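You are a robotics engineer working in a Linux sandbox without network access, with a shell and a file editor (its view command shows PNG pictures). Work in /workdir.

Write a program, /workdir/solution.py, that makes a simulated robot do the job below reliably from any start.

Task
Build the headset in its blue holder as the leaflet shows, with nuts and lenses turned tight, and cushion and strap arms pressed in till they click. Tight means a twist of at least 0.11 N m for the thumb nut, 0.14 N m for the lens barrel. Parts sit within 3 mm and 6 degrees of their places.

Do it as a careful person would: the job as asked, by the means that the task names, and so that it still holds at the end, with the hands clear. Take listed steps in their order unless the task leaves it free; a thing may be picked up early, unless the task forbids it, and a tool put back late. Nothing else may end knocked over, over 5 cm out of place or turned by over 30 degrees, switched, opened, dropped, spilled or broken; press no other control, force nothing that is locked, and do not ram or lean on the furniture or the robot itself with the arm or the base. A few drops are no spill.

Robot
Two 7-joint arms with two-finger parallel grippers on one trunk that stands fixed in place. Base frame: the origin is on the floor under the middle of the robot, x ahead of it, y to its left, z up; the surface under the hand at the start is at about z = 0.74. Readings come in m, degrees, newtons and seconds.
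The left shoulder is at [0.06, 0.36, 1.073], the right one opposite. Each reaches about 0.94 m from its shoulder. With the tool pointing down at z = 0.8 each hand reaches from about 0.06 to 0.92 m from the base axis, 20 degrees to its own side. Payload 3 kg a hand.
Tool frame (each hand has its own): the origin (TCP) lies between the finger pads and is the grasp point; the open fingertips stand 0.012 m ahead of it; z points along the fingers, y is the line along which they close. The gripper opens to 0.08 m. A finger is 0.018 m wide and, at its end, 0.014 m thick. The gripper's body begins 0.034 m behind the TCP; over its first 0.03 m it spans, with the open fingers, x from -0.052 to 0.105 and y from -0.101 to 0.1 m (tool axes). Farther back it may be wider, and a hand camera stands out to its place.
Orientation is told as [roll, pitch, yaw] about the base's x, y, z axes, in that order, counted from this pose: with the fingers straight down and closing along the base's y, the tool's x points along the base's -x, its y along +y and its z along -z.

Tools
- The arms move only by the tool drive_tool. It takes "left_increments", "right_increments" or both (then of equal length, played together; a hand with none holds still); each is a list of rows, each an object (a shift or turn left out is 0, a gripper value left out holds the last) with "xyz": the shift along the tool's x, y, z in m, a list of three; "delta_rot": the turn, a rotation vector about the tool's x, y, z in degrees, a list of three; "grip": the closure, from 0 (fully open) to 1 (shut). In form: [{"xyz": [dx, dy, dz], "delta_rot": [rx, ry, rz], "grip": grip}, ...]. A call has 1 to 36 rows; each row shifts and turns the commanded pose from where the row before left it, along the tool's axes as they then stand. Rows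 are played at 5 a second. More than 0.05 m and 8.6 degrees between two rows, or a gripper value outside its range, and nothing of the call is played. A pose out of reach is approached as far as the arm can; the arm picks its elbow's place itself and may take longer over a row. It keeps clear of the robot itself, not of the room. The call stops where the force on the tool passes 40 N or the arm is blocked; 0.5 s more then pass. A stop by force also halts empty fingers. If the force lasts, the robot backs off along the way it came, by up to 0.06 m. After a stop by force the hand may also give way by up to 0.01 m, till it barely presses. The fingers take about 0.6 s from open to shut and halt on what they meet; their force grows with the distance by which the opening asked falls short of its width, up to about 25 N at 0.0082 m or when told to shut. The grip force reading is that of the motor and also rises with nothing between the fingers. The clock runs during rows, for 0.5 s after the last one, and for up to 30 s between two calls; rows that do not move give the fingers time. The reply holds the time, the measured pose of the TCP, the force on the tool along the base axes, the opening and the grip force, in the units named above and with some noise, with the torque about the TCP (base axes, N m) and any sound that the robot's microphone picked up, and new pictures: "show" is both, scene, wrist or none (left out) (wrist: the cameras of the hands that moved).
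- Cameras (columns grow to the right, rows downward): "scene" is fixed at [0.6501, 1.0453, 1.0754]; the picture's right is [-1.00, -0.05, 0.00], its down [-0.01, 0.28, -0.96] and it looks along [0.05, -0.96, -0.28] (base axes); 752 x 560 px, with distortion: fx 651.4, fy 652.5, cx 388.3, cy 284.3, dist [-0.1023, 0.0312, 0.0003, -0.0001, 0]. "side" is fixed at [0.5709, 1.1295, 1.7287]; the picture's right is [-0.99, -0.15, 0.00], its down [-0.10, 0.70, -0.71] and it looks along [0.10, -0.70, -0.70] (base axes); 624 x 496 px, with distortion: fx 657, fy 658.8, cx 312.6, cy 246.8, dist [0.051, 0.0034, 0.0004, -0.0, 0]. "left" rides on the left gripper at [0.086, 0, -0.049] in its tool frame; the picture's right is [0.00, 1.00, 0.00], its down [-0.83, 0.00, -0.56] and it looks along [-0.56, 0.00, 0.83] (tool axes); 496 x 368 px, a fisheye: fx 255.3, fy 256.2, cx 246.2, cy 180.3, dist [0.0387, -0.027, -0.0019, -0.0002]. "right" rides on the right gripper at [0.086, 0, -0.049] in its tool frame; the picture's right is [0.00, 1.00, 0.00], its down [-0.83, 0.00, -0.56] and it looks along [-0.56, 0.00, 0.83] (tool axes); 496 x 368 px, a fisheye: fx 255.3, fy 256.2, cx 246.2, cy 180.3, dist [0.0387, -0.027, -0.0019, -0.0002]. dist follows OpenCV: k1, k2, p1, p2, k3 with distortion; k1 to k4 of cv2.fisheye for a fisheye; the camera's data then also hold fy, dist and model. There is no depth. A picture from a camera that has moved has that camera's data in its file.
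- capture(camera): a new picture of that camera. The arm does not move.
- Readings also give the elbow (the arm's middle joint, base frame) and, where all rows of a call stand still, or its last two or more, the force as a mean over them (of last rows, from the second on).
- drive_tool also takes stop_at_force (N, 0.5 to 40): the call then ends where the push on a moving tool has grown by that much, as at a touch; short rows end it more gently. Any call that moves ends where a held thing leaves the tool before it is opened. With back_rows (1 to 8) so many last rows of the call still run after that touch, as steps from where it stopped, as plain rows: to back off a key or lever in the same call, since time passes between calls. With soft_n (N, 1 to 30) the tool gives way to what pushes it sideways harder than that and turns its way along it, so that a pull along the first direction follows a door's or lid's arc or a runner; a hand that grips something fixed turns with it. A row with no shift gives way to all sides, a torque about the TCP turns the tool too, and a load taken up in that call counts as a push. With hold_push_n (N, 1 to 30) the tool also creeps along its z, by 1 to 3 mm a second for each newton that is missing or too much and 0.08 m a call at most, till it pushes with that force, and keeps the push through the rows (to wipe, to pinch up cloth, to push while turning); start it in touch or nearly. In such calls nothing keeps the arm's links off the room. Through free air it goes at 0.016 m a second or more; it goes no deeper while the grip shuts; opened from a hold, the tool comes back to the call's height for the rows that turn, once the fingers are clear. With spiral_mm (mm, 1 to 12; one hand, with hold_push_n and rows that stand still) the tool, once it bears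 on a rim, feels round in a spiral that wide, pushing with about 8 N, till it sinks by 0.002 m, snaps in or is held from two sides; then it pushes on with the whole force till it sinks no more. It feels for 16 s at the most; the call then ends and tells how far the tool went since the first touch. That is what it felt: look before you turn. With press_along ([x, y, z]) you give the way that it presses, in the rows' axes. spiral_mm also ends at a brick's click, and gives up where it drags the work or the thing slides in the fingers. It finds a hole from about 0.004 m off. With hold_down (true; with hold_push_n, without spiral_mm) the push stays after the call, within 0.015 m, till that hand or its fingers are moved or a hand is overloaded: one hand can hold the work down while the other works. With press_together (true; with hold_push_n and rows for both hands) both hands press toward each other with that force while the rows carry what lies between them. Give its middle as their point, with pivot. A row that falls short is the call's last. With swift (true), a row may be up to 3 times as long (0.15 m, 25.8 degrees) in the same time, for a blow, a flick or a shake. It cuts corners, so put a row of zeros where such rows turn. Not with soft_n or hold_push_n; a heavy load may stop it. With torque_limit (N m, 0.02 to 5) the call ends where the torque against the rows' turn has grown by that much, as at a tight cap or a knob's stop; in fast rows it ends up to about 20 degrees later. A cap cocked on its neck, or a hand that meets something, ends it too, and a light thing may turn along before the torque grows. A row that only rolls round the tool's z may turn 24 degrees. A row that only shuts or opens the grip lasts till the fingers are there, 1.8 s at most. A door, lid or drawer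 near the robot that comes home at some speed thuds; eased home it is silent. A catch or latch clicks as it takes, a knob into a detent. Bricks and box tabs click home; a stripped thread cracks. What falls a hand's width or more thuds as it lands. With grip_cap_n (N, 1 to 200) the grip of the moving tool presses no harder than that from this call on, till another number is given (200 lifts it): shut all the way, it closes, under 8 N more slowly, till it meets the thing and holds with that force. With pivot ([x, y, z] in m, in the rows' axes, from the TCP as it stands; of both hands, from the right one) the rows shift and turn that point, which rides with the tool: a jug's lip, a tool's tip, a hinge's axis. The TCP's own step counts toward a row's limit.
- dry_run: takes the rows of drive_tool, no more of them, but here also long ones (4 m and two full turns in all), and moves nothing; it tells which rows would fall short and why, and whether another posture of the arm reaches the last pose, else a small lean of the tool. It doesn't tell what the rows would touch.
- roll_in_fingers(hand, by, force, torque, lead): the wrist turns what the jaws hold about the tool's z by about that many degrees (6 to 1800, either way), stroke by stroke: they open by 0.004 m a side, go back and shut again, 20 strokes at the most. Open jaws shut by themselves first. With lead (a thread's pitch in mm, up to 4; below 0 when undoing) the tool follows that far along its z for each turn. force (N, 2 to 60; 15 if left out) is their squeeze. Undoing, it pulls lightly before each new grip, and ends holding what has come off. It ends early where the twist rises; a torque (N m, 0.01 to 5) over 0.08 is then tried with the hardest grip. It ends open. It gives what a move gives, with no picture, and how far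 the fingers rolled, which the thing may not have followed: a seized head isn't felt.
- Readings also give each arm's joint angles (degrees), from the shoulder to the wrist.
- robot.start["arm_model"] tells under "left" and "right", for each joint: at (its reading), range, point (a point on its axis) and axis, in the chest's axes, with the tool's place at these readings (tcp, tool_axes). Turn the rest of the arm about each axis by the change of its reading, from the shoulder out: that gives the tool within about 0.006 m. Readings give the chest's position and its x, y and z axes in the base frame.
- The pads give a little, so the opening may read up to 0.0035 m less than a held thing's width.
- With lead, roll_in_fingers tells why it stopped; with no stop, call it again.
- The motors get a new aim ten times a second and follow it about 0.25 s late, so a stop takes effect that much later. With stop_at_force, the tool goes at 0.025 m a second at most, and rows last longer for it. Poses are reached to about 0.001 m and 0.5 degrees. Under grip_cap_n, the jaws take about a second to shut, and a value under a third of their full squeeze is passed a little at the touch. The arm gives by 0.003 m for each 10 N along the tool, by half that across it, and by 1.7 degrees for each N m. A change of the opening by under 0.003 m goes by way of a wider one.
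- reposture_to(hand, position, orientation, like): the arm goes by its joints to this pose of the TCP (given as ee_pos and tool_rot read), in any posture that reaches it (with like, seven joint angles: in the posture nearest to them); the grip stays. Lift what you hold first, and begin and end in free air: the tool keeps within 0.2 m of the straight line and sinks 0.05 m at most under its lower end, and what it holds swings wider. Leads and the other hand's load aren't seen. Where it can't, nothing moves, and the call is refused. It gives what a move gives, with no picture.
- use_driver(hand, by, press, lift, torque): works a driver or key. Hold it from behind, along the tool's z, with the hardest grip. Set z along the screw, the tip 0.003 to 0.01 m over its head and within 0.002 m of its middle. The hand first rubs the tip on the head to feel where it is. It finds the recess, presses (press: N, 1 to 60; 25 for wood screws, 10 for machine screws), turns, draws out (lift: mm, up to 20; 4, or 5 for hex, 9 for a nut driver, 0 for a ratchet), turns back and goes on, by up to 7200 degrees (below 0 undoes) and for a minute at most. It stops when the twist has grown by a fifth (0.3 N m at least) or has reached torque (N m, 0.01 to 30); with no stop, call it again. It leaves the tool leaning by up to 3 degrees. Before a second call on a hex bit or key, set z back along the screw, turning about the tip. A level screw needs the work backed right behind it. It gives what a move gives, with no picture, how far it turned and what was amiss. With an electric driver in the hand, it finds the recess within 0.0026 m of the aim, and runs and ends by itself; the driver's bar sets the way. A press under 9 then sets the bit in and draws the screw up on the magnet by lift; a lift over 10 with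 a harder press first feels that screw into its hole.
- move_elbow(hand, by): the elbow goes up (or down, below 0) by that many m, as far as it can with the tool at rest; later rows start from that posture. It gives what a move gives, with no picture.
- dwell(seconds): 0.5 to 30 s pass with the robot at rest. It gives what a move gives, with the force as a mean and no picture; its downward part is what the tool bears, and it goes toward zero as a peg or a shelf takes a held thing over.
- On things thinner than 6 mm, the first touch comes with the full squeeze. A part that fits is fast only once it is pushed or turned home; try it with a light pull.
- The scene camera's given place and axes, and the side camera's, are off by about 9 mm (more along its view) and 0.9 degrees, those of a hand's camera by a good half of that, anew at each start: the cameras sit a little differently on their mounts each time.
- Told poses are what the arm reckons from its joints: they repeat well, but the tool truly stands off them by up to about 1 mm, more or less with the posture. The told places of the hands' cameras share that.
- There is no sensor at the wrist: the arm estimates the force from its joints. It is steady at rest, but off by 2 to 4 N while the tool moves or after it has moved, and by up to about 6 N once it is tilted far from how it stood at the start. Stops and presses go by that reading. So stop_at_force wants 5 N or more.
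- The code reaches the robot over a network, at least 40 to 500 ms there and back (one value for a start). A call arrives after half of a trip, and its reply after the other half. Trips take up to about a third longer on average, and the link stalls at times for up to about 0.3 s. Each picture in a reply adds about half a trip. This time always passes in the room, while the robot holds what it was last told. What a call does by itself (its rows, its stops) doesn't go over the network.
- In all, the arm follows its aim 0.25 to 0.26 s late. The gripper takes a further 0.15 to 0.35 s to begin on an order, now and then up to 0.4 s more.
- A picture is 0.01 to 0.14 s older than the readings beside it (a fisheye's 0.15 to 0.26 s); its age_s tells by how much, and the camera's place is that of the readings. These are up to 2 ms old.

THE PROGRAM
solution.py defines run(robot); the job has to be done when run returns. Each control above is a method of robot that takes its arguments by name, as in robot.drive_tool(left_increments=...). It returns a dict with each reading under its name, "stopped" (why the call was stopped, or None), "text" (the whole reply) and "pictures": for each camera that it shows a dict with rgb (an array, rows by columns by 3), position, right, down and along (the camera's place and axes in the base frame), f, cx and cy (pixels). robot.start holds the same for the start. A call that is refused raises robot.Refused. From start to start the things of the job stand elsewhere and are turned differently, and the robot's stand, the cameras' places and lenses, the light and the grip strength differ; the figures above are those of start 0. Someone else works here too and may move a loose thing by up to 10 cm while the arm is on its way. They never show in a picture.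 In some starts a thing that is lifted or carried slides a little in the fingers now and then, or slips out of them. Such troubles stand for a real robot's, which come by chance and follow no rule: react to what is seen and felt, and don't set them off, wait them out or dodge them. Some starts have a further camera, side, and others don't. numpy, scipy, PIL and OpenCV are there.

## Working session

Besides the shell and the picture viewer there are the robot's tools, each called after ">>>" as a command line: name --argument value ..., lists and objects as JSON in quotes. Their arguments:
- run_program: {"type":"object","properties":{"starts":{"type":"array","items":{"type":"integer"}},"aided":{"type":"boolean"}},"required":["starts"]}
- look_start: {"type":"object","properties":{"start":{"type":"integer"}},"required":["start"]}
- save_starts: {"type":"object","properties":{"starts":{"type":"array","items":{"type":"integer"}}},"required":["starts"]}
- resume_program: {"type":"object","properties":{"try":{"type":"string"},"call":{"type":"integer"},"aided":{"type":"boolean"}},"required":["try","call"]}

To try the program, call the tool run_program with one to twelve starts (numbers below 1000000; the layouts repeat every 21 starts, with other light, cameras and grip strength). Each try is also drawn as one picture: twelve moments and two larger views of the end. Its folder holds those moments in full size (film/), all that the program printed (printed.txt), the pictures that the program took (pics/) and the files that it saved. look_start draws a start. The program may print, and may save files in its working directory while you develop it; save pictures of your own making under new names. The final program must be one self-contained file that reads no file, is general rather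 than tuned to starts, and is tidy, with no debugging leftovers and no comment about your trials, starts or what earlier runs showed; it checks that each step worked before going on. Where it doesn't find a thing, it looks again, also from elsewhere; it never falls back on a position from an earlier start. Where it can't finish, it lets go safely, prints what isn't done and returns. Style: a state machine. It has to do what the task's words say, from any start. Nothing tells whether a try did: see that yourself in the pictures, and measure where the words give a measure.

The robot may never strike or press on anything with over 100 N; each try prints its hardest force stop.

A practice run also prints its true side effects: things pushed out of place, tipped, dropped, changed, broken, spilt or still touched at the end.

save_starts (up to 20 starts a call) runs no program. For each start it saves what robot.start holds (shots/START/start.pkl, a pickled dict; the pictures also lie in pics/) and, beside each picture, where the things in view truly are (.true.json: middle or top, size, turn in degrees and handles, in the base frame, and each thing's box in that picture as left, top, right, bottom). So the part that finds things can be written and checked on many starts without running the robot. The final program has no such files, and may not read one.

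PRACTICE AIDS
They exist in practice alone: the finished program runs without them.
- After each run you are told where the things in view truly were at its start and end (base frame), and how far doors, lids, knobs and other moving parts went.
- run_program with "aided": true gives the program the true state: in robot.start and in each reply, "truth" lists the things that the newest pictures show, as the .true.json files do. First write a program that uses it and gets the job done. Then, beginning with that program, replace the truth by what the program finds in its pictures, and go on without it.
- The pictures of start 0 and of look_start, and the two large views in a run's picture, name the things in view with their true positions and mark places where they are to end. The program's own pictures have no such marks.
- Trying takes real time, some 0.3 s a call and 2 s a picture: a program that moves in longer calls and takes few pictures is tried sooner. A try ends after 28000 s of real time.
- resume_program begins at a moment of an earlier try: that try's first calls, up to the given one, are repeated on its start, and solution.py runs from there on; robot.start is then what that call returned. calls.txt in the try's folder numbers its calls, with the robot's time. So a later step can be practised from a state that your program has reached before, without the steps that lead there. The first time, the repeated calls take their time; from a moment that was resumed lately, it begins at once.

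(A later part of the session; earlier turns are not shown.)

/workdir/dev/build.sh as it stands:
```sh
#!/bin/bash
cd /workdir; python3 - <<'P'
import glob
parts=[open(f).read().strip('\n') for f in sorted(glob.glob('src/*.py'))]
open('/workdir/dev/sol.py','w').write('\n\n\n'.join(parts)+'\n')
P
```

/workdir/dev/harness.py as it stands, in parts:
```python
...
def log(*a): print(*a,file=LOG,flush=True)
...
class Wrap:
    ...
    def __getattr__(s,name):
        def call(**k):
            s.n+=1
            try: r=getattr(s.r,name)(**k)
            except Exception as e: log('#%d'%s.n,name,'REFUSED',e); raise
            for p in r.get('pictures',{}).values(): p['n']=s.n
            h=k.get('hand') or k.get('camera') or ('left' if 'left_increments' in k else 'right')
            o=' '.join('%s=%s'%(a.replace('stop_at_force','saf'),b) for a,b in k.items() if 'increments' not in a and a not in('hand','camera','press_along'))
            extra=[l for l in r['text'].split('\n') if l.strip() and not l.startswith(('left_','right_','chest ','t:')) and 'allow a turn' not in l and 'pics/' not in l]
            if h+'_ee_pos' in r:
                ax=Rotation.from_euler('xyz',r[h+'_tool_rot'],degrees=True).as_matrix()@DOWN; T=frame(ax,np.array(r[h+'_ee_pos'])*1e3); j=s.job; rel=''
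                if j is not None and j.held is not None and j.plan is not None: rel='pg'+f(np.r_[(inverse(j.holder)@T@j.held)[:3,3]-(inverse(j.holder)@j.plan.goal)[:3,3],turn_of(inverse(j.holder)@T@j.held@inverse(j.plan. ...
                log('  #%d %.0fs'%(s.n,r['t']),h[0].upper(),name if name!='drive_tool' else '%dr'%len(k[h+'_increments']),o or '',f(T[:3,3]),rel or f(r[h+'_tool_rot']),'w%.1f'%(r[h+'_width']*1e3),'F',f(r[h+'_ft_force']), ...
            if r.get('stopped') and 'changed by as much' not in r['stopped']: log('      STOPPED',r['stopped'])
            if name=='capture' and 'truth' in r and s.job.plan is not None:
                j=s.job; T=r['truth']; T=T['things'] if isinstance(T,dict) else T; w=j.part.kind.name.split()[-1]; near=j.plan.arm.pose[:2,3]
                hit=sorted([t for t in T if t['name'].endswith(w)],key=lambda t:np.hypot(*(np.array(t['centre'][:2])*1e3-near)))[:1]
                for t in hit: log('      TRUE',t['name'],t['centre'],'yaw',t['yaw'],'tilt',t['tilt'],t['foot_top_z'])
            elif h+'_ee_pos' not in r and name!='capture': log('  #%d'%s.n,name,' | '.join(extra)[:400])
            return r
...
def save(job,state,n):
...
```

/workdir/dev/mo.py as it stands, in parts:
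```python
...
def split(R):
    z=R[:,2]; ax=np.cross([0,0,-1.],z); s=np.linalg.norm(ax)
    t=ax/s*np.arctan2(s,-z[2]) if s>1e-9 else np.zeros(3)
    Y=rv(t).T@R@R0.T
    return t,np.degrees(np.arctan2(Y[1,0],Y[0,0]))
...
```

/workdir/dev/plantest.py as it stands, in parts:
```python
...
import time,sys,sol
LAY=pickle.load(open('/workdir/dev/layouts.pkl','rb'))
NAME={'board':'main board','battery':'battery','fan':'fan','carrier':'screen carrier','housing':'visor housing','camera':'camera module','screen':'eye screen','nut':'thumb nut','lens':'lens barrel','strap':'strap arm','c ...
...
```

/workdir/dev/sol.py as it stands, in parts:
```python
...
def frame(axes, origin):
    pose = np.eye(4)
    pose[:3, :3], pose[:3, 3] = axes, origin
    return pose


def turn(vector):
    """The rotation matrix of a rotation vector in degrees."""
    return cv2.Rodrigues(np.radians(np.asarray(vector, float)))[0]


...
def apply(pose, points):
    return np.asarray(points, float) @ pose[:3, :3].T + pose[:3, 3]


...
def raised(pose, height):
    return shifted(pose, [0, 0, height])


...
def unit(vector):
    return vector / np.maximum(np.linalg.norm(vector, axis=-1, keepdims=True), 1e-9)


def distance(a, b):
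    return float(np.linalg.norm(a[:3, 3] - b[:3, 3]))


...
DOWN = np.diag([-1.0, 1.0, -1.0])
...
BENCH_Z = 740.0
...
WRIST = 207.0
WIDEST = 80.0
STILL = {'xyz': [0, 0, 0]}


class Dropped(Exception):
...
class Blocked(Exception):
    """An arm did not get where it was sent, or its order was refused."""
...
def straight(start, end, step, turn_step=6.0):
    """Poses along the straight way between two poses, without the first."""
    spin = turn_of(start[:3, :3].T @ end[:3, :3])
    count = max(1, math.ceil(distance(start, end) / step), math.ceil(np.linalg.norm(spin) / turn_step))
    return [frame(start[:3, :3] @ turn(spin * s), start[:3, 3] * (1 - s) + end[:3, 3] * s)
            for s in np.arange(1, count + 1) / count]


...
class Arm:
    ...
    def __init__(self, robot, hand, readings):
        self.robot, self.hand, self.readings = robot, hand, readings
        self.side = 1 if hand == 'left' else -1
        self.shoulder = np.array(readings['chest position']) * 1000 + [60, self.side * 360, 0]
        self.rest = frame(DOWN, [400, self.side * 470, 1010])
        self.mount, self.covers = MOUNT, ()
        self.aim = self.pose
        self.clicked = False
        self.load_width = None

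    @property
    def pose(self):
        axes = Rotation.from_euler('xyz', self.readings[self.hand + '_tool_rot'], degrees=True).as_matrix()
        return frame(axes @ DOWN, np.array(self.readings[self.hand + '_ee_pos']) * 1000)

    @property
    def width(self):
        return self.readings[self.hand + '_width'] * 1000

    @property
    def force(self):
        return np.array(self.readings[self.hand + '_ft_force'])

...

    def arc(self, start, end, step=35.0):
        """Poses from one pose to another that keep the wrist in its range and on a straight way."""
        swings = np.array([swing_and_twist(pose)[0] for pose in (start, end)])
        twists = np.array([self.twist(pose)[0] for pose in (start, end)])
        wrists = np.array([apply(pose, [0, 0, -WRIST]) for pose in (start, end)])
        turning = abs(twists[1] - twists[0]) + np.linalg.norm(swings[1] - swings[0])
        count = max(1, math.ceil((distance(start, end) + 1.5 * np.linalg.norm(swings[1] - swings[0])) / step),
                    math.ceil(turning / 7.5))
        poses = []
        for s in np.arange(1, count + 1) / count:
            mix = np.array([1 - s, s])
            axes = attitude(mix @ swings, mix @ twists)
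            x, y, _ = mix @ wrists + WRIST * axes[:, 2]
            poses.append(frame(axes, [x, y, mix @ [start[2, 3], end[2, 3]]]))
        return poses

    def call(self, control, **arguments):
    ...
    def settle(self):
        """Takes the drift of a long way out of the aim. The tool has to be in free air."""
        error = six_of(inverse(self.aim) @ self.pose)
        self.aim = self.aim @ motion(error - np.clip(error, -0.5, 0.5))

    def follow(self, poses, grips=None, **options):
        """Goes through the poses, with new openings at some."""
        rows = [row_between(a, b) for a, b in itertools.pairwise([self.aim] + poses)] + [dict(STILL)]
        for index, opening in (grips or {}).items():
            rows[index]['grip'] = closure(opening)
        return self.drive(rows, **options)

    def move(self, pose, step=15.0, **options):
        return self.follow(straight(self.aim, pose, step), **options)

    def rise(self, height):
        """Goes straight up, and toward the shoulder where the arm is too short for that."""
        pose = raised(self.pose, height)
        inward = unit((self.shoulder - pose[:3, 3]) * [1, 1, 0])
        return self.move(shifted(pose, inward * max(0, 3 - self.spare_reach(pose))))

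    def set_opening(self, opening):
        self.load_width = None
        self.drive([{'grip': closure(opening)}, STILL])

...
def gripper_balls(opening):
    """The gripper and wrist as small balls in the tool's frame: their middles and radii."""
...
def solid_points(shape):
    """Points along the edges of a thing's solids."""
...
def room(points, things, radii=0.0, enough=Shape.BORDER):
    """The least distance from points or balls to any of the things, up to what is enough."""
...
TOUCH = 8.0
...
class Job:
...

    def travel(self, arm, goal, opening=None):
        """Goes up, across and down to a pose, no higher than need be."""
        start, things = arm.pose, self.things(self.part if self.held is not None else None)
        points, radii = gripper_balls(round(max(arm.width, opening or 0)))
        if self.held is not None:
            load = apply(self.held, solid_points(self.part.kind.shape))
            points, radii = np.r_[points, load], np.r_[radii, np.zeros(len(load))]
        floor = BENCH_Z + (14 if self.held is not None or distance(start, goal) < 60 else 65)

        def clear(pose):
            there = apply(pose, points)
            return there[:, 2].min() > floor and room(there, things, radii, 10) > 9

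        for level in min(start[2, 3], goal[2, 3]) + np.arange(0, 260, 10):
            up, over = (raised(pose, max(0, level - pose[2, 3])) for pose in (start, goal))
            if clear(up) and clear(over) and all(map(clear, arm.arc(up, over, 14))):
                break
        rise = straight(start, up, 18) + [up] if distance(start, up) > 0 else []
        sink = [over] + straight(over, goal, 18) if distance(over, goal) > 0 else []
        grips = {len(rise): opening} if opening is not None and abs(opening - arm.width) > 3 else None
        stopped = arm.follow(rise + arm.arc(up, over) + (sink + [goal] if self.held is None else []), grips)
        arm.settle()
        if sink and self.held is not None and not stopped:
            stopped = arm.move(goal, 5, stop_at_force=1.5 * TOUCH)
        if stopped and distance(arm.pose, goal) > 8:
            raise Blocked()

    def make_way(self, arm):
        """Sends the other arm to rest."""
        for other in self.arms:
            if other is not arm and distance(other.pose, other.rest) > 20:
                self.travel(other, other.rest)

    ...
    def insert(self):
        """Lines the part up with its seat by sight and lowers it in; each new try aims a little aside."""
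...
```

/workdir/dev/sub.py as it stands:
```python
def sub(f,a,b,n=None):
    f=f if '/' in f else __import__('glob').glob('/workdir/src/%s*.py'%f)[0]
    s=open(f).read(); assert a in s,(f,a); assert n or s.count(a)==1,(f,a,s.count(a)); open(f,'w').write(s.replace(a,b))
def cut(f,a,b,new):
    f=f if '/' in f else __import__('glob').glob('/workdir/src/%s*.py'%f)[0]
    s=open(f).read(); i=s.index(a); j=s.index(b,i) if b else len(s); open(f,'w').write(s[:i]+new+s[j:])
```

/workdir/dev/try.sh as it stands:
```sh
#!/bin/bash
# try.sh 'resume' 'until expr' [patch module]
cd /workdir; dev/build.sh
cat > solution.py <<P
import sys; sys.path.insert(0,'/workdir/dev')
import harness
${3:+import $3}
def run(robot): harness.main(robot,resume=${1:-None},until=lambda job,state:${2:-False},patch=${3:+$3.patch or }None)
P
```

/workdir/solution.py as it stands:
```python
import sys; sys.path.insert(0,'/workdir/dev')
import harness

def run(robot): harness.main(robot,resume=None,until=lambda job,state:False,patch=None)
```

```bash
cd /workdir; ls runs/031_start52/pics | head -5; cat runs/031_start52/pics/$(ls runs/031_start52/pics | grep json | head -1) | head -c 600; echo; sed -i "s/'q7 %.0f'%r\[h+'_joint angles'\]\[6\]/'q'+f(r[h+'_joint angles'],0)/" dev/harness.py; grep -c "'q'+f" dev/harness.py
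grep -n " L " runs/031_start52/log.txt | grep -o "#[0-9]* [0-9]*s L [0-9a-z_]* .*" | awk '{print}' | sed 's/F \[[^]]*\] Tz [-0-9.]* //' | cut -c1-110 | awk 'NR<400' | grep -v "saf=\| L [1-4]r " | head -90
```

```text
000_left.json
000_left.png
000_right.json
000_right.png
000_scene.json
{"position": [0.438, 0.1909, 1.1212], "right": [0.004, 1.0, -0.0003], "down": [0.8282, -0.0031, 0.5604], "along": [0.5604, -0.0025, -0.8282], "f": 255.3, "cx": 246.2, "cy": 180.3, "fy": 256.2, "dist": [0.0387, -0.027, -0.0019, -0.0002], "model": "fisheye", "age_s": 0.245}
1
#1 4s L 11r  [399.8 469.6 1009.9] [0.0 0.1 -0.1] w80.0 q7 -10 
#21 49s L 10r  [601.8 369.7 953.8] [0.1 14.9 0.2] w80.0 q7 -2 
#23 52s L 8r  [762.6 299.6 939.0] [-0.1 -0.1 -0.1] w80.0 q7 3 
#25 55s L 11r  [571.0 90.0 953.8] [0.2 15.1 0.1] w80.0 q7 23 
#27 58s L 9r  [721.8 -50.2 873.0] [-0.1 -0.2 -0.1] w80.0 q7 31 
#29 61s L 5r  [724.0 -37.1 872.9] [0.0 -0.1 -19.9] w80.0 q7 12 
#31 64s L 11r  [749.2 -26.7 819.4] [-0.2 -14.8 -65.0] w80.0 q7 -37 
#33 70s L 21r  [762.6 -50.1 878.2] [0.1 15.1 175.0] w80.0 q7 -137 
#35 103s L 29r  [722.9 -51.0 976.1] [0.0 -25.1 0.0] w80.0 q7 44 
#37 112s L 21r  [399.9 469.5 1010.1] [0.2 0.0 -0.2] w80.0 q7 -3 
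#51 149s L 36r  [545.8 -20.2 808.9] [0.1 30.0 147.6] w30.2 q7 -204 
#58 160s L 12r  [725.5 -3.0 797.2] pg[-0.35 0.69 22.61 0.20 0.17 0.06] w15.0 q7 -157 
#67 179s L 36r  [729.1 264.4 827.5] [-18.3 15.9 28.2] w30.1 q7 -0 
#68 182s L 11r  [730.0 313.0 807.8] [-0.1 29.9 67.8] w30.1 q7 35 
#74 196s L 36r  [728.4 -15.8 812.6] pg[-71.83 2.73 39.67 -10.27 -25.85 42.83] w15.0 q7 -122 
#75 199s L 9r  [725.3 -97.8 813.6] pg[0.43 0.14 38.41 0.10 -0.35 -0.03] w15.0 q7 -146 
#85 219s L 36r  [778.1 154.5 804.1] [-0.1 9.9 -10.6] w30.1 q7 -10 
#91 233s L 31r  [676.8 -52.0 854.1] pg[0.48 -89.16 78.58 -0.21 -0.01 0.27] w15.0 q7 -158 
#105 265s L 32r  [650.8 269.9 803.3] [0.3 9.8 -15.4] w54.1 q7 -35 
#111 276s L 16r  [629.8 69.9 777.8] pg[-0.18 -0.20 18.74 -0.09 0.02 0.19] w38.7 q7 -79 
#117 290s L 20r  [399.5 469.8 1010.1] [-0.2 -0.1 0.0] w49.8 q7 -47 
#151 358s L 22r  [877.6 310.6 805.7] [0.3 -20.2 -10.5] w69.8 q7 -32 
#157 368s L 12r  [689.1 149.2 779.8] pg[0.74 0.34 18.97 0.02 0.19 0.03] w55.0 q7 -19 
#163 382s L 20r  [399.8 469.9 1009.2] [0.0 0.1 -0.1] w66.1 q7 -43 
#200 455s L 16r  [716.8 438.9 803.0] [-0.2 10.1 -38.4] w58.1 q7 -17 
#206 466s L 13r  [649.5 169.4 777.4] pg[-0.04 -1.19 19.95 0.08 0.06 0.00] w42.9 q7 -6 
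#212 479s L 18r  [402.0 470.1 1010.6] [-0.2 0.2 -0.3] w53.8 q7 18 
#275 608s L 21r  [627.2 28.3 807.4] [-0.1 0.2 -0.2] w29.8 q7 63 
#281 618s L 19r  [719.8 26.3 830.9] pg[-3.91 -40.01 21.17 0.00 -0.00 28.03] w14.9 q7 -6 left hand out of reach
#283 623s L 10r  [569.8 29.8 780.4] pg[0.16 -0.31 18.17 -0.10 0.00 -0.40] w14.9 q7 74 
#288 633s L 7r  [569.5 29.7 806.3] [-0.1 0.1 29.9] w29.9 q7 105 
#294 644s L 22r  [716.6 23.2 828.7] pg[-1.74 -43.52 19.83 0.46 0.21 26.93] w14.2 q7 -6 left hand out of reach,
#296 650s L 14r  [570.9 31.5 779.9] pg[-0.92 -0.02 18.54 -0.20 -0.24 0.00] w14.2 q7 105 
#301 666s L 35r  [570.7 30.6 807.4] [0.2 -0.2 150.0] w30.2 q7 -135 
#307 676s L 22r  [717.1 24.2 828.8] pg[-3.04 -42.03 19.34 0.02 0.09 -28.17] w14.9 q7 -62 left hand out of reac
#309 682s L 14r  [568.6 29.7 780.1] pg[1.03 -0.27 18.13 -0.28 -0.07 0.40] w14.9 q7 -135 
#314 692s L 7r  [570.6 29.6 806.7] [0.1 0.1 -179.8] w29.9 q7 -105 
#320 703s L 18r  [718.6 25.4 829.2] pg[-2.62 -41.01 20.40 -0.07 0.21 -19.37] w14.9 q7 -54 left hand out of rea
#322 708s L 11r  [571.0 29.7 778.8] pg[0.59 0.73 17.50 0.10 0.10 0.10] w14.9 q7 -105 
#327 718s L 7r  [570.8 29.7 806.5] [0.3 -0.2 -150.0] w29.9 q7 -75 
#333 728s L 14r  [718.5 25.6 828.1] pg[-4.02 -41.18 19.23 -0.21 -0.08 -13.17] w14.1 q7 -47 left hand out of re
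#335 732s L 8r  [568.9 29.5 779.3] pg[0.02 -0.27 17.93 0.08 0.05 -0.00] w14.1 q7 -74 
#340 742s L 7r  [570.0 30.0 806.6] [0.2 0.0 -120.0] w30.1 q7 -45 
#346 751s L 11r  [717.1 24.4 828.3] pg[-3.33 -42.66 19.12 -0.20 0.01 -6.47] w14.9 q7 -41 left hand out of reac
#348 755s L 6r  [569.5 28.7 779.9] pg[0.16 0.21 18.22 0.12 -0.19 -0.10] w14.9 q7 -45 
#353 765s L 7r  [570.7 29.8 805.7] [-0.1 -0.1 -89.9] w29.9 q7 -15 
#359 774s L 11r  [717.4 23.5 828.1] pg[-0.79 -42.49 19.90 0.00 -0.00 -0.27] w14.9 q7 -34 left hand out of reac
#360 777s L 6r  [570.5 30.5 788.7] pg[-0.24 0.39 28.00 -0.10 0.00 0.00] w14.9 q7 -15 
#366 790s L 20r  [397.9 469.4 1009.6] [0.2 -0.1 0.2] w25.9 q7 32 
```

```bash
cd /workdir; cat > dev/p7.py <<'E'
from sol import *
def patch(job,log):
    a=job.arms[0]; r=a.robot
    log('joints',job.arms[0].readings['left_joint angles'],job.arms[0].readings['right_joint angles'],a.readings['left_elbow'])
E
dev/try.sh "('031_start52',273)" "state=='put_back'" p7
```

```text
(no output)
```

>>> resume_program --try "031_start52" --call 273

```text
start 52: the program ran to its end; ended at 620 s after 9 calls; force stops 0; side effects: hs nut0 is still touched; picture: runs/032_start52/film.png
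truly, at the start (base frame, m): main board middle [0.778, 0.155, 0.746], turned 80.0 degrees; flat battery middle [0.57, 0.148, 0.745], turned -77.0 degrees; cooling fan middle [0.652, 0.27, 0.745], turned 164.0 degrees; screen carrier middle [0.879, 0.313, 0.749], turned 171.0 degrees; visor housing middle [0.907, -0.366, 0.757], turned 173.0 degrees; camera module middle [0.548, -0.02, 0.748], turned -125.0 degrees; eye screen middle [0.717, 0.439, 0.745], turned -128.0 degrees; camera module middle [0.73, 0.312, 0.748], turned -27.0 degrees; eye screen middle [0.57, 0.238, 0.745], turned 80.0 degrees; thumb nut middle [0.722, -0.213, 0.748], turned 5.0 degrees; lens barrel middle [0.82, -0.246, 0.751], turned -72.0 degrees; strap arm middle [0.588, -0.079, 0.745], turned 90.0 degrees; thumb nut middle [0.535, -0.301, 0.748], turned 86.0 degrees; lens barrel middle [0.623, -0.289, 0.751], turned -63.0 degrees; strap arm middle [0.64, -0.025, 0.745], turned -88.0 degrees; face cushion middle [0.657, -0.439, 0.767], turned 45.0 degrees
truly, at the end (base frame, m): main board middle [0.766, -0.051, 0.762], turned -90.0 degrees; flat battery middle [0.766, -0.012, 0.763], turned -90.0 degrees; cooling fan middle [0.766, -0.09, 0.763], turned 0.0 degrees; screen carrier middle [0.766, -0.05, 0.767], turned -90.0 degrees; visor housing middle [0.759, -0.052, 0.779], turned -90.0 degrees; camera module middle [0.726, -0.004, 0.76], turned -90.0 degrees; eye screen middle [0.766, -0.082, 0.778], turned 90.0 degrees; camera module middle [0.726, -0.098, 0.76], turned 90.0 degrees; eye screen middle [0.767, -0.018, 0.778], turned 90.0 degrees; thumb nut middle [0.721, 0.024, 0.858], turned -56.0 degrees; lens barrel middle [0.82, -0.246, 0.751], turned -72.0 degrees;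 strap arm middle [0.588, -0.079, 0.745], turned 90.0 degrees; thumb nut middle [0.535, -0.301, 0.748], turned 86.0 degrees; lens barrel middle [0.623, -0.289, 0.751], turned -63.0 degrees; strap arm middle [0.61, -0.21, 0.745], turned 180.0 degrees; face cushion middle [0.657, -0.439, 0.767], turned 45.0 degrees
done ['visor housing'] calls 282 real 10
```

```bash
cd /workdir; cut -c1-200 runs/032_start52/log.txt | sed 's/F \[[^]]*\] Tz [-0-9.]* //'
```

```text
resumed ('031_start52', 273) approach
joints [41.4, -52.0, -57.2, 153.7, -45.1, 68.8, 17.6] [28.1, 45.3, 7.3, 92.0, -7.7, 43.3, 9.1] [-0.0598, 0.559, 1.3031]
APPROACH @273 left thumb nut <- thumb nut left tilt 0 final cost 0.3 open 30 [629.7 29.9 0.0]
  #274 602s R 22r  [400.5 -470.8 1009.3] [0.2 -0.2 0.2] w26.2 q[-5 -30 -13 158 -8 52 -12] 
  #275 607s L 21r  [629.4 30.0 806.7] [-0.1 0.1 -0.2] w29.8 q[162 -63 -121 97 -63 59 63] 
     fit p276 thumb nut sup 0.66 n70 [-0.52 0.36 -0.07 -0.00 0.00 -0.00]
PICK @276
  #277 609s L 3r  [628.9 30.4 783.5] [-0.1 0.2 -0.2] w29.8 q[162 -65 -123 96 -64 58 64] 
  #278 612s L 7r saf=8.0 [628.7 30.1 761.5] [-0.1 0.2 -0.2] w29.8 q[162 -70 -122 95 -69 59 65] 
  #279 613s L 2r  [628.7 30.3 761.3] [0.2 0.1 0.2] w14.9 q[162 -70 -122 95 -69 59 65] 
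     fit p280 thumb nut sup 0.71 n51 [-0.73 0.04 -0.05 -0.00 -0.00 0.00]
CARRY @280
  #281 618s L 19r  [719.9 26.3 830.2] pg[-4.09 -39.96 21.35 0.20 0.05 27.43] w14.9 q[164 -93 -92 72 -92 88 -6] left hand out of reach, approached as far as the arm can: row 1
BACK_OFF @281
  #282 619s L 4r  [720.1 25.6 870.4] pg[-3.37 -39.79 61.55 0.10 0.02 27.43] w14.9 q[164 -86 -95 72 -85 87 -6] 
PUT_BACK @282
```

```bash
cd /workdir; cat > dev/p7.py <<'E'
from sol import *
def patch(job,log):
    a=job.arms[0]; b=job.arms[1]
    def aside(a):
        way=unit((apply(a.pose,[0,0,-WRIST])-a.shoulder)*[1,1,0]); e=np.array(a.readings[a.hand+'_elbow'])*1e3-a.shoulder
        log('   aside',round(float(np.cross(way,e)[2])),'up',round(e[2]))
    def t(a,name,**k):
        try: r=a.call(name,hand=a.hand,**k); log(r['text'][-300:].split('\n')[-1]); aside(a)
        except Blocked as e: log('blocked',e.__cause__)
    aside(a); aside(b)
    job.make_way(a); aside(b)
    over=frame(DOWN,[629,30,807])
    job.travel(a,over); aside(a)
    t(a,'move_elbow',by=0.3)
    job.travel(a,a.rest); aside(a)
    t(a,'move_elbow',by=0.3)
    job.travel(a,over); aside(a)
    job.travel(a,frame(DOWN,[760,23,850])); aside(a)
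    for yaw in (120,150,-60,-170,0):
        job.travel(a,frame(turn([0,0,yaw])@DOWN,[760,23,850])); aside(a)
    t(a,'move_elbow',by=-0.08)
    t(a,'move_elbow',by=0.3)
    t(a,'move_elbow',by=-0.08)
    a.rise(150)
    t(a,'reposture_to',position=(a.rest[:3,3]/1e3).tolist(),orientation=[0,0,0],like=[0,-30,0,158,0,52,0])
    t(b,'move_elbow',by=0.3)
    t(b,'reposture_to',position=(b.rest[:3,3]/1e3).tolist(),orientation=[0,0,0],like=[0,-30,0,158,0,52,0])
E
dev/try.sh "('031_start52',273)" "True" p7
```

```text
(no output)
```

>>> resume_program --try "031_start52" --call 273

```text
start 52: the program ran to its end; ended at 666 s after 19 calls; force stops 0; side effects: none; picture: runs/033_start52/film.png
truly, at the start (base frame, m): main board middle [0.778, 0.155, 0.746], turned 80.0 degrees; flat battery middle [0.57, 0.148, 0.745], turned -77.0 degrees; cooling fan middle [0.652, 0.27, 0.745], turned 164.0 degrees; screen carrier middle [0.879, 0.313, 0.749], turned 171.0 degrees; visor housing middle [0.907, -0.366, 0.757], turned 173.0 degrees; camera module middle [0.548, -0.02, 0.748], turned -125.0 degrees; eye screen middle [0.717, 0.439, 0.745], turned -128.0 degrees; camera module middle [0.73, 0.312, 0.748], turned -27.0 degrees; eye screen middle [0.57, 0.238, 0.745], turned 80.0 degrees; thumb nut middle [0.722, -0.213, 0.748], turned 5.0 degrees; lens barrel middle [0.82, -0.246, 0.751], turned -72.0 degrees; strap arm middle [0.588, -0.079, 0.745], turned 90.0 degrees; thumb nut middle [0.535, -0.301, 0.748], turned 86.0 degrees; lens barrel middle [0.623, -0.289, 0.751], turned -63.0 degrees; strap arm middle [0.64, -0.025, 0.745], turned -88.0 degrees; face cushion middle [0.657, -0.439, 0.767], turned 45.0 degrees
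truly, at the end (base frame, m): visor housing middle [0.759, -0.052, 0.779], turned -90.0 degrees; eye screen middle [0.766, -0.082, 0.778], turned 90.0 degrees; eye screen middle [0.767, -0.018, 0.778], turned 90.0 degrees; thumb nut middle [0.631, 0.03, 0.748], turned 6.0 degrees; lens barrel middle [0.82, -0.246, 0.751], turned -72.0 degrees; strap arm middle [0.588, -0.079, 0.745], turned 90.0 degrees; thumb nut middle [0.535, -0.301, 0.748], turned 86.0 degrees; lens barrel middle [0.623, -0.289, 0.751], turned -63.0 degrees; strap arm middle [0.61, -0.21, 0.745], turned 180.0 degrees; face cushion middle [0.657, -0.439, 0.767], turned 45.0 degrees
done ['visor housing'] calls 292 real 0
```

```bash
cd /workdir; cut -c1-260 runs/033_start52/log.txt | sed 's/F \[[^]]*\] Tz [-0-9.]* //'
```

```text
resumed ('031_start52', 273) approach
   aside 226 up 230
   aside -21 up 164
  #274 602s R 22r  [400.2 -470.3 1010.0] [0.1 -0.1 0.2] w26.2 q[-5 -30 -13 158 -8 52 -12] 
   aside -38 up 314
  #275 607s L 21r  [628.2 29.5 806.9] [-0.2 0.1 -0.2] w53.8 q[161 -63 -121 97 -63 59 63] 
   aside 179 up 104
  #276 608s L move_elbow by=0.3 [628.4 30.2 807.1] [-0.1 0.2 -0.2] w53.8 q[163 -61 -123 97 -60 57 62] left hand out of reach, approached as far as the arm can: row 1
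chest axes: [[1.0, 0.0, -0.0001], [0.0, 1.0, 0.0], [0.0001, 0.0, 1.0]]
   aside 172 up 113
  #277 614s L 21r  [397.9 469.3 1009.9] [-0.1 -0.1 -0.2] w53.8 q[49 -64 -62 153 -54 78 25] 
   aside 274 up 173
  #278 616s L move_elbow by=0.3 [398.1 468.8 1009.8] [-0.1 -0.1 -0.2] w53.8 q[4 -32 -23 158 -15 53 -7] left hand out of reach, approached as far as the arm can: row 1
chest axes: [[1.0, -0.0001, 0.0], [0.0001, 1.0, 0.0003], [0.0, -0.0003, 1.0]]
   aside 68 up 308
  #279 621s L 21r  [631.7 32.3 804.8] [0.1 0.0 0.0] w53.8 q[31 40 -1 101 1 39 29] 
   aside -4 up 188
  #280 623s L 9r  [760.4 23.5 849.4] [0.1 0.0 0.0] w53.8 q[26 59 -1 60 1 62 25] 
   aside -3 up 94
  #281 631s L 35r  [760.4 23.4 849.4] [-0.4 -0.4 120.2] w53.8 q[7 64 34 58 -34 66 -201] 
   aside 58 up 77
  #282 634s L 7r  [760.2 23.9 849.8] [0.1 -0.2 150.3] w53.8 q[9 63 30 59 -30 65 -173] 
   aside 52 up 81
  #283 639s L 22r  [760.9 24.1 849.0] [-0.1 0.0 -59.9] w53.8 q[21 59 8 60 -7 62 -31] 
   aside 13 up 93
  #284 643s L 17r  [759.5 23.5 849.9] [-0.3 0.0 -169.8] w53.8 q[12 61 24 60 -24 64 -135] 
   aside 43 up 86
  #285 649s L 25r  [759.6 23.5 849.8] [0.0 -0.2 -0.2] w53.8 q[27 58 -2 61 2 61 25] 
   aside -3 up 97
  #286 652s L move_elbow by=-0.08 [759.3 23.3 849.8] [-0.1 -0.2 -0.3] w53.8 q[58 83 -76 57 76 82 3] 
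chest axes: [[1.0, -0.0001, 0.0], [0.0001, 1.0, 0.0], [0.0, 0.0, 1.0]]
   aside -103 up 18
  #287 654s L move_elbow by=0.3 [759.5 24.2 850.6] [0.0 -0.2 -0.2] w53.8 q[36 59 -16 61 16 62 19] left hand out of reach, approached as far as the arm can: row 1
chest axes: [[1.0, 0.0, 0.0], [0.0, 1.0, -0.0001], [0.0, 0.0001, 1.0]]
   aside -30 up 94
  #288 656s L move_elbow by=-0.08 [759.4 23.7 849.8] [-0.1 -0.2 -0.2] w53.8 q[58 82 -75 57 75 81 3] 
chest axes: [[1.0, -0.0001, 0.0], [0.0001, 1.0, 0.0], [0.0, 0.0, 1.0]]
   aside -103 up 20
  #289 659s L 11r  [760.0 23.9 1000.0] [0.0 -0.2 -0.2] w53.8 q[55 72 -79 49 69 93 7] 
  #290 664s L reposture_to position=[0.4, 0.47, 1.01] orientation=[0, 0, 0] like=[0, -30, 0, 158, 0, 52, 0] [399.8 470.2 1009.9] [-0.1 0.0 -0.1] w53.8 q[-7 -30 -11 157 -7 52 -13] 
chest axes: [[1.0, 0.0001, 0.0001], [-0.0001, 1.0, -0.0001], [-0.0001, 0.0001, 1.0]]
   aside 32 up 314
  #291 665s R move_elbow by=0.3 [400.5 -470.7 1009.7] [0.1 0.0 0.2] w26.2 q[-5 -30 -13 157 -8 52 -12] right hand out of reach, approached as far as the arm can: row 1
chest axes: [[1.0, 0.0, 0.0], [0.0, 1.0, 0.0], [0.0, 0.0, 1.0]]
   aside -38 up 314
  #292 666s R reposture_to position=[0.4, -0.47, 1.01] orientation=[0, 0, 0] like=[0, -30, 0, 158, 0, 52, 0] [399.6 -470.3 1009.5] [0.1 0.0 0.2] w26.2 q[-7 -30 -12 158 -7 52 -13] 
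chest axes: [[1.0, 0.0, 0.0], [0.0, 1.0, 0.0001], [0.0, -0.0001, 1.0]]
   aside -34 up 314
APPROACH @292 left thumb nut <- thumb nut left tilt 0 final cost 0.3 open 30 [629.7 29.9 0.0]
```

```bash
cd /workdir; ls runs/031_start51/pics | tail -4; python3 - <<'E'
from PIL import Image
import glob
f=sorted(glob.glob('/workdir/runs/031_start51/pics/*right.png'))[-1]
a=Image.open(f).resize((992,736),Image.LANCZOS); b=Image.open('/workdir/start0/pics/000_side.png').resize((926,736))
im=Image.new('RGB',(1918,736)); im.paste(a,(0,0)); im.paste(b,(992,0)); im.save('/workdir/v/a.png')
E
```

```text
422_right.json
422_right.png
427_right.json
427_right.png
```

View /workdir/v/a.png

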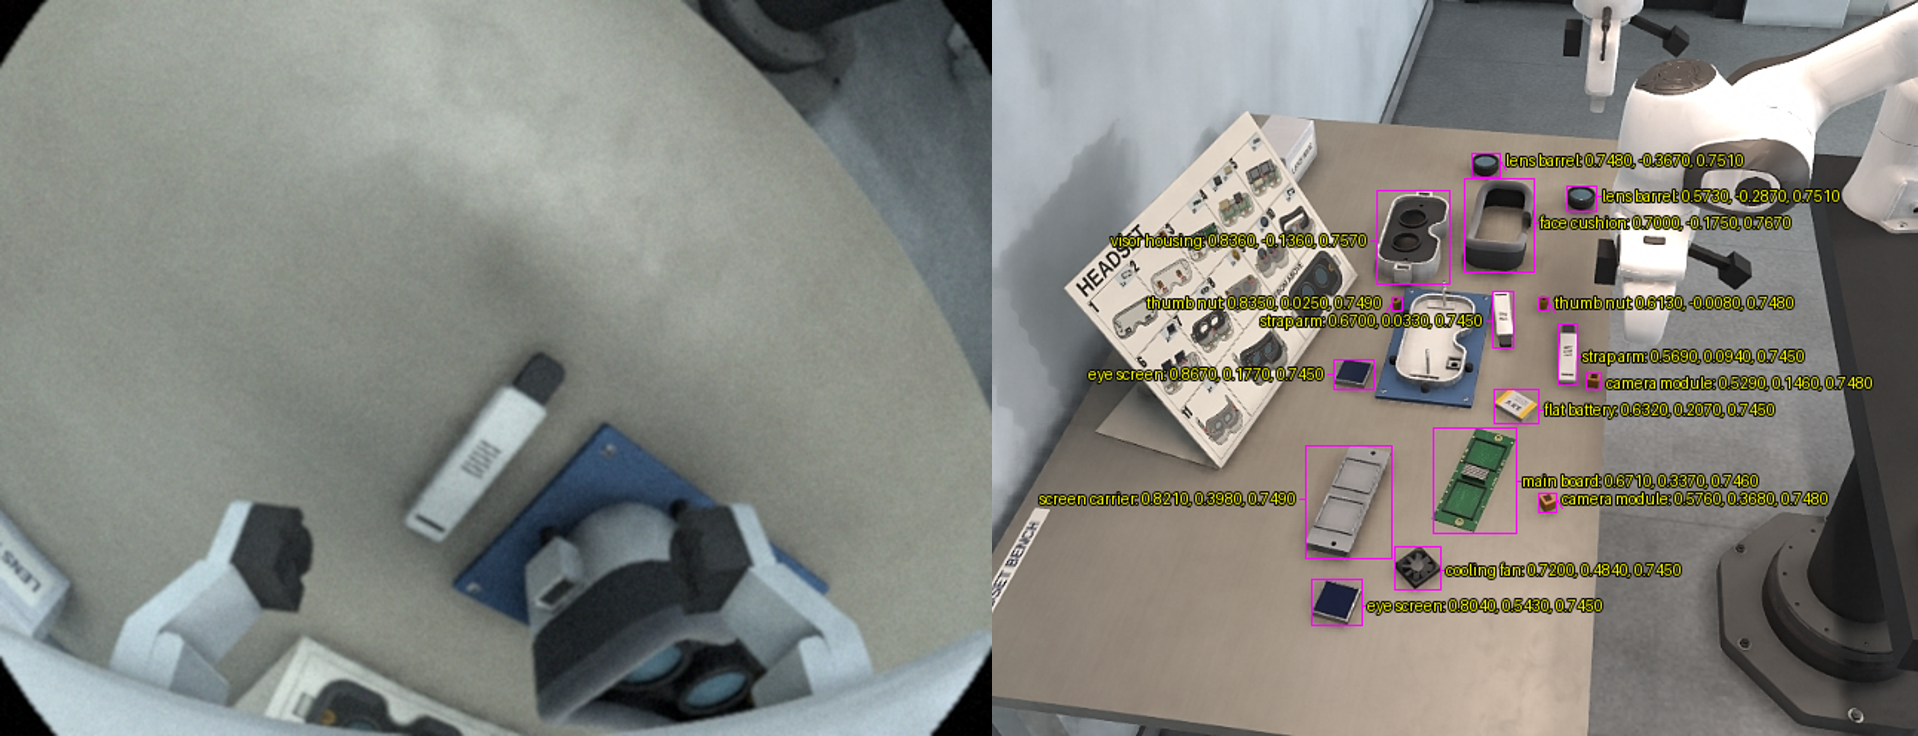

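```bash
cd /workdir; for f in runs/0*/log.txt; do if grep -q "left the tool" $f; then echo $f; grep -B7 -A6 "STOPPED.*left the tool" $f | grep -v "fit p\|^CARRY\|STOPPED\|^RELOC\|^RECOV" | sed 's/F \[[^]]*\] Tz [-0-9.]* //' | cut -c1-170; fi; done | head -70; ls runs/031_start48/film; python3 - <<'E'
from PIL import Image
import glob
fs=sorted(glob.glob('/workdir/runs/031_start48/pics/*.png'))[-4:]
im=Image.new('RGB',(1984,736))
for i,f in enumerate([fs[0],fs[-1]]): im.paste(Image.open(f).resize((992,736),Image.LANCZOS),(992*i,0))
im.save('/workdir/v/a.png')
E
```

```text
runs/028_start21/log.txt
  #114 255s L 3r  [641.5 200.5 778.8] [-0.2 0.1 -31.8] w49.7 q7 12 
  #115 257s L 7r saf=8.0 [641.8 200.9 756.4] [-0.2 0.1 -31.8] w49.7 q7 13 
  #116 258s L 2r  [642.0 201.0 756.5] [0.0 -0.2 -31.8] w34.7 q7 13 
      TRUE flat battery [0.633, 0.207, 0.745] yaw -32.0 tilt 0 [0.74, 0.75]
  #118 262s L 18r  [755.9 130.0 826.2] pg[-4.44 -11.77 52.07 -0.20 -0.01 4.82] w0.0 q7 -45 STOP 14: the held thing left the tool cmd=meas
  #119 264s L 3r  [755.6 131.6 856.6] [-0.2 -0.2 -85.0] w0.0 q7 -46 
  #120 265s L 5r  [754.5 150.5 897.7] [-0.2 15.1 -84.9] w80.1 q7 -45 
      TRUE flat battery [0.674, 0.175, 0.749] yaw -82.0 tilt 12 [0.74, 0.759]
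     seen p121 battery [(0.25, '[673 174 97]')]
--
  #340 848s L 3r  [566.3 134.2 778.0] [-0.1 45.0 92.9] w38.5 q7 36 
  #341 850s L 7r saf=8.0 [566.6 134.7 756.6] [0.0 44.9 92.4] w38.5 q7 34 
  #342 852s L 2r  [566.5 134.6 756.7] [0.0 44.9 92.4] w24.1 q7 34 
      TRUE strap arm [0.569, 0.094, 0.745] yaw -144.0 tilt 90 [0.74, 0.751]
  #344 854s L 36r  [565.9 135.1 857.9] pg[100.27 -191.61 9.75 126.33 2.46 -126.11] w0.0 q7 42 STOP 8: the held thing left the tool cmd=meas
  #345 856s L 3r  [565.6 134.8 887.0] [-0.1 44.9 92.4] w0.0 q7 45 
      TRUE strap arm [0.568, 0.093, 0.745] yaw -85.0 tilt 90 [0.74, 0.751]
     seen p346 strap arm [(0.58, '[568 93 93]')]
CHOOSE @346
--
  #365 897s R 3r  [650.0 -371.1 779.1] [-0.2 45.0 -89.9] w38.1 q7 36 
  #366 899s R 7r saf=8.0 [650.0 -371.2 756.6] [-0.2 45.0 -89.9] w38.1 q7 34 
  #367 900s R 2r  [650.0 -371.1 756.7] [-0.2 45.0 -89.9] w24.1 q7 34 
      TRUE strap arm [0.65, -0.35, 0.746] yaw -174.0 tilt 90 [0.74, 0.751]
  #369 909s R 36r  [759.6 -14.9 937.7] pg[4.23 -1.43 85.07 -1.02 0.04 -0.97] w0.0 q7 -97 heard: thud | STOP 36: the held thing left the tool cmd=meas
  #370 910s R 3r  [759.0 -14.2 967.3] [1.8 -45.0 87.9] w0.0 q7 -95 
  #371 913s R 9r  [757.8 -46.8 889.6] [-0.3 -0.1 88.5] w79.8 q7 -67 
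      TRUE strap arm [0.778, -0.056, 0.749] yaw 145.0 tilt 93 [0.74, 0.758]
     seen p372 strap arm [(0.51, '[777 -55 -37]')]
runs/028_start35/log.txt
      TRUE eye screen [0.767, -0.082, 0.818] yaw -90.0 tilt 3 [0.812, 0.823]
CHOOSE @195
APPROACH @195 visor housing <- visor housing right tilt -20 final cost 1.5 open 39 [870.8 -332.4 -89.6]
  #196 408s R 21r  [774.0 -99.8 830.9] [-2.4 9.3 83.9] w39.6 q7 -56 STOP 5: the held thing left the tool cmd=meas
BACK_OFF @196
  #197 410s R 4r  [773.4 -98.3 871.2] [-2.4 9.2 84.2] w39.6 q7 -56 
CHOOSE @197
APPROACH @197 visor housing <- visor housing right tilt 20 final cost 1.5 open 39 [870.8 -332.4 -89.6]
  #198 414s R 18r  [876.3 -330.8 821.2] [-0.1 19.9 -179.4] w39.6 q7 -164 
      TRUE visor housing [0.871, -0.332, 0.757] yaw -90.0 tilt 0 [0.74, 0.774]
runs/031_start51/log.txt
PICK @371
  #372 878s R 3r  [770.1 -371.1 779.2] [0.0 45.2 -90.1] w38.5 q7 48 
  #373 880s R 7r saf=8.0 [770.0 -371.8 757.0] [0.0 45.2 -90.1] w38.5 q7 48 
  #374 881s R 2r  [770.1 -371.7 757.1] [0.0 45.2 -90.1] w24.1 q7 48 
  #376 887s R 29r  [700.2 -150.1 870.1] pg[89.10 -63.63 17.86 -37.29 0.10 -37.76] w0.0 q7 -69 STOP 22: the held thing left the tool cmd=meas
  #377 888s R 3r  [700.7 -152.2 899.4] [38.3 -25.0 28.0] w0.0 q7 -67 
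  #378 891s R 10r  [691.6 -139.8 896.4] [0.0 15.2 36.4] w79.5 q7 -20 
     seen p379 strap arm [(0.52, '[740 -110 2]')]
CHOOSE @379
00_0s.png
01_25s.png
02_94s.png
03_125s.png
04_161s.png
05_203s.png
06_286s.png
07_361s.png
08_451s.png
09_561s.png
10_810s.png
11_941s.png
```

View /workdir/v/a.png

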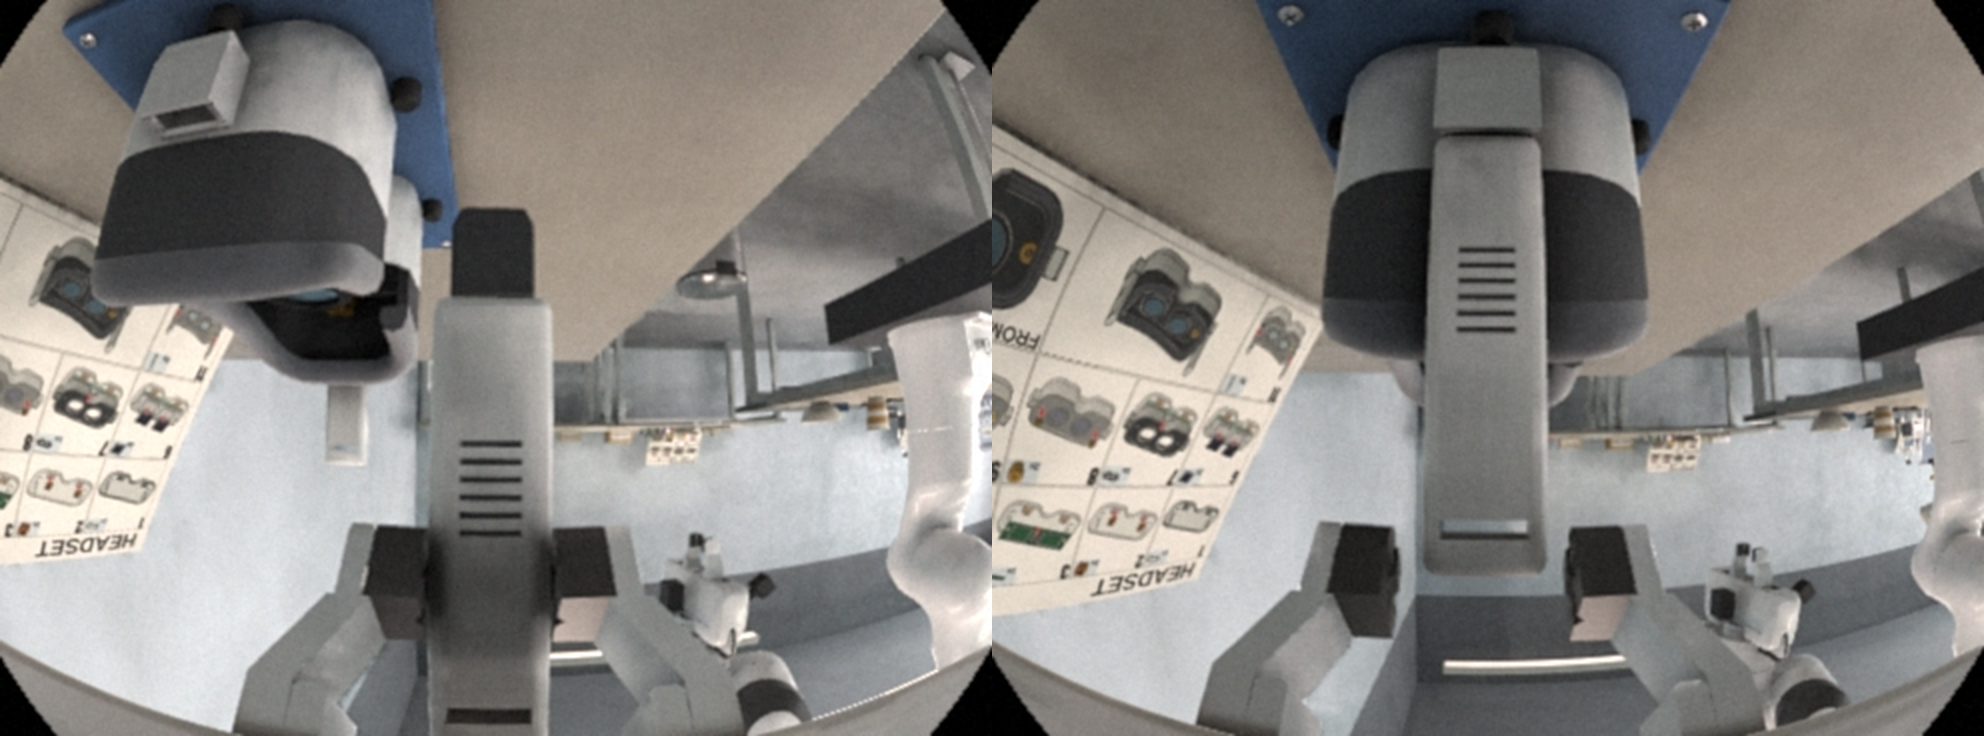

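```bash
cd /workdir; cp -r src src_031; cat > /tmp/e.py <<'E'
import sys; sys.path.insert(0,'/workdir/dev')
from sub import *
sub('50','''STILL = {'xyz': [0, 0, 0]}
''','''STILL = {'xyz': [0, 0, 0]}
RESTING_JOINTS = [-29, 12, 0, 108, 0, 60, -29]
''')
sub('50','[400, self.side * 470, 1010]','[600, self.side * 660, 1020]')
sub('50','''    @property
    def force(self):
        return np.array(self.readings[self.hand + '_ft_force'])
''','''    @property
    def tangled(self):
        """Whether the shoulder has swung round toward the end of its range."""
        return abs(self.readings[self.hand + '_joint angles'][0]) > 100
''')
sub('50','''    def arc(self, start, end, step=35.0):
        """Poses from one pose to another that keep the wrist in its range and on a straight way."""''','''    def arc(self, start, end, finer):
        """Poses from one pose to another, so many to a row, that keep the wrist in its range and on a straight way."""''')
sub('50','''np.linalg.norm(swings[1] - swings[0])) / step),''','''np.linalg.norm(swings[1] - swings[0])) / 35),''')
sub('50','''        for s in np.arange(1, count + 1) / count:
            mix =''','''        for s in np.linspace(0, 1, finer * count + 1):
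            mix =''')
sub('50','''    def set_opening(self, opening):''','''    def untangle(self):
        """Goes up, and by the joints into the posture of rest."""
        self.rise(self.rest[2, 3] - self.pose[2, 3])
        self.call('reposture_to', hand=self.hand, position=(self.rest[:3, 3] / 1000).tolist(), orientation=[0, 0, 0],
                  like=RESTING_JOINTS)

    def set_opening(self, opening):''')
cut('70','    def travel(self','    def make_way','''    def clear_way(self, arm, goal, opening):
        """The poses that lead over all things toward a goal. A load is kept low, so that it can't fall far."""
        start, loaded = arm.pose, self.held is not None
        things = self.things(self.part if loaded else None)
        points, radii = gripper_balls(round(opening))
        if loaded:
            load = apply(self.held, solid_points(self.part.kind.shape))
            points, radii = np.r_[points, load], np.r_[radii, np.zeros(len(load))]
        floor = BENCH_Z + (14 if distance(start, goal) < 60 else 26 if loaded else 65)

        def lowest(pose):
            there = apply(pose, points)
            least = floor - there[:, 2].min()
            for lift in (least if loaded else max(least, 0)) + np.arange(0, 260, 6):
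                if room(there + [0, 0, lift], things, radii, 10) > 9:
                    break
            return pose[2, 3] + lift

        way = arm.arc(start, goal, 3)
        heights = np.array([lowest(pose) for pose in way])
        heights[[0, -1]] = np.maximum(heights[[0, -1]], [start[2, 3], goal[2, 3]])
        heights = np.minimum(np.maximum.accumulate(heights), np.maximum.accumulate(heights[::-1])[::-1])
        return [raised(pose, z - pose[2, 3]) for pose, z in zip(way[::3], ndimage.maximum_filter1d(heights, 7)[::3])]

    def travel(self, arm, goal, opening=None, afresh=False):
        """Goes up, across and down to a pose."""
        start, way = arm.pose, self.clear_way(arm, goal, max(arm.width, opening or 0))
        rise = straight(start, way[0], 18) + way[:1] if distance(start, way[0]) > 1 else []
        across = [pose for a, b in itertools.pairwise(way) for pose in straight(a, b, 45, 8.2)]
        sink = way[-1:] + straight(way[-1], goal, 18) if distance(way[-1], goal) > 0.1 else []
        grips = {len(rise): opening} if opening is not None and abs(opening - arm.width) > 3 else None
        stopped = arm.follow(rise + across + (sink + [goal] if self.held is None else []), grips)
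        if arm.tangled and not afresh:
            arm.untangle()
            return self.travel(arm, goal, opening, True)
        arm.settle()
        if sink and self.held is not None and not stopped:
            stopped = arm.move(goal, 5, stop_at_force=1.5 * TOUCH)
        if stopped and distance(arm.pose, goal) > 8:
            raise Blocked()

''')
E
python3 /tmp/e.py; dev/build.sh; grep -n "\.force\|\.arc(" dev/sol.py; cat dev/plantest.py | head -60
```

```text
1443:        way = arm.arc(start, goal, 3)
from dv import *
import time,sys,sol
LAY=pickle.load(open('/workdir/dev/layouts.pkl','rb'))
NAME={'board':'main board','battery':'battery','fan':'fan','carrier':'screen carrier','housing':'visor housing','camera':'camera module','screen':'eye screen','nut':'thumb nut','lens':'lens barrel','strap':'strap arm','cushion':'face cushion'}
import os; LEAF=float(os.environ.get('LEAF',955))
def mkjob(s):
    class R: start=dict(common.start(0),pictures={})
    job=Job(R); job.holder=placed(761,round(LAY[s][0][1,3]/50)*50,740,-90); job.stand=placed(LEAF,job.holder[1,3],740,-90)@LEAN
    for k,p in truth(s): next(q for q in job.loose if q.kind.name==NAME[k] and q.pose is None).pose=p
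    return job
if __name__=='__main__':
  for s in map(int,sys.argv[1:]):
    t0=time.time(); job=mkjob(s); out=[]
    for it in range(60):
        try:
            t1=time.time(); st=job.choose()
            if st.__name__=='finish': break
            if st.__name__!='approach': raise Stuck(st.__name__)
        except Stuck as e:
            job.part=next(p for p in job.loose if p.kind is job.place.kind); out.append('!!%s NONE %s!!'%(job.part.kind.name,job.part.pose is not None and six_of(job.part.pose)[[0,1,5]].round())); job.place.filled=True; job.loose.remove(job.part); continue
        P=job.plan
        if not P.final or P.cost>=3 or time.time()-t1>5: out.append('%s:%s%d/%.0f%s%s'%(job.part.kind.name.split()[-1][:3],P.arm.hand[0].upper(),P.grasp.tilt,P.cost,'' if P.final else '>(%d,%d)'%tuple(P.goal[:2,3]),'' if time.time()-t1<5 else '{%.0fs}'%(time.time()-t1)))
        if P.final: job.place.filled=True; job.loose.remove(job.part)
        else: job.part.pose=P.goal; job.part.moves+=1
    print(s,'y%d'%job.holder[1,3],' '.join(out),'%.0fs'%(time.time()-t0),flush=True)
```

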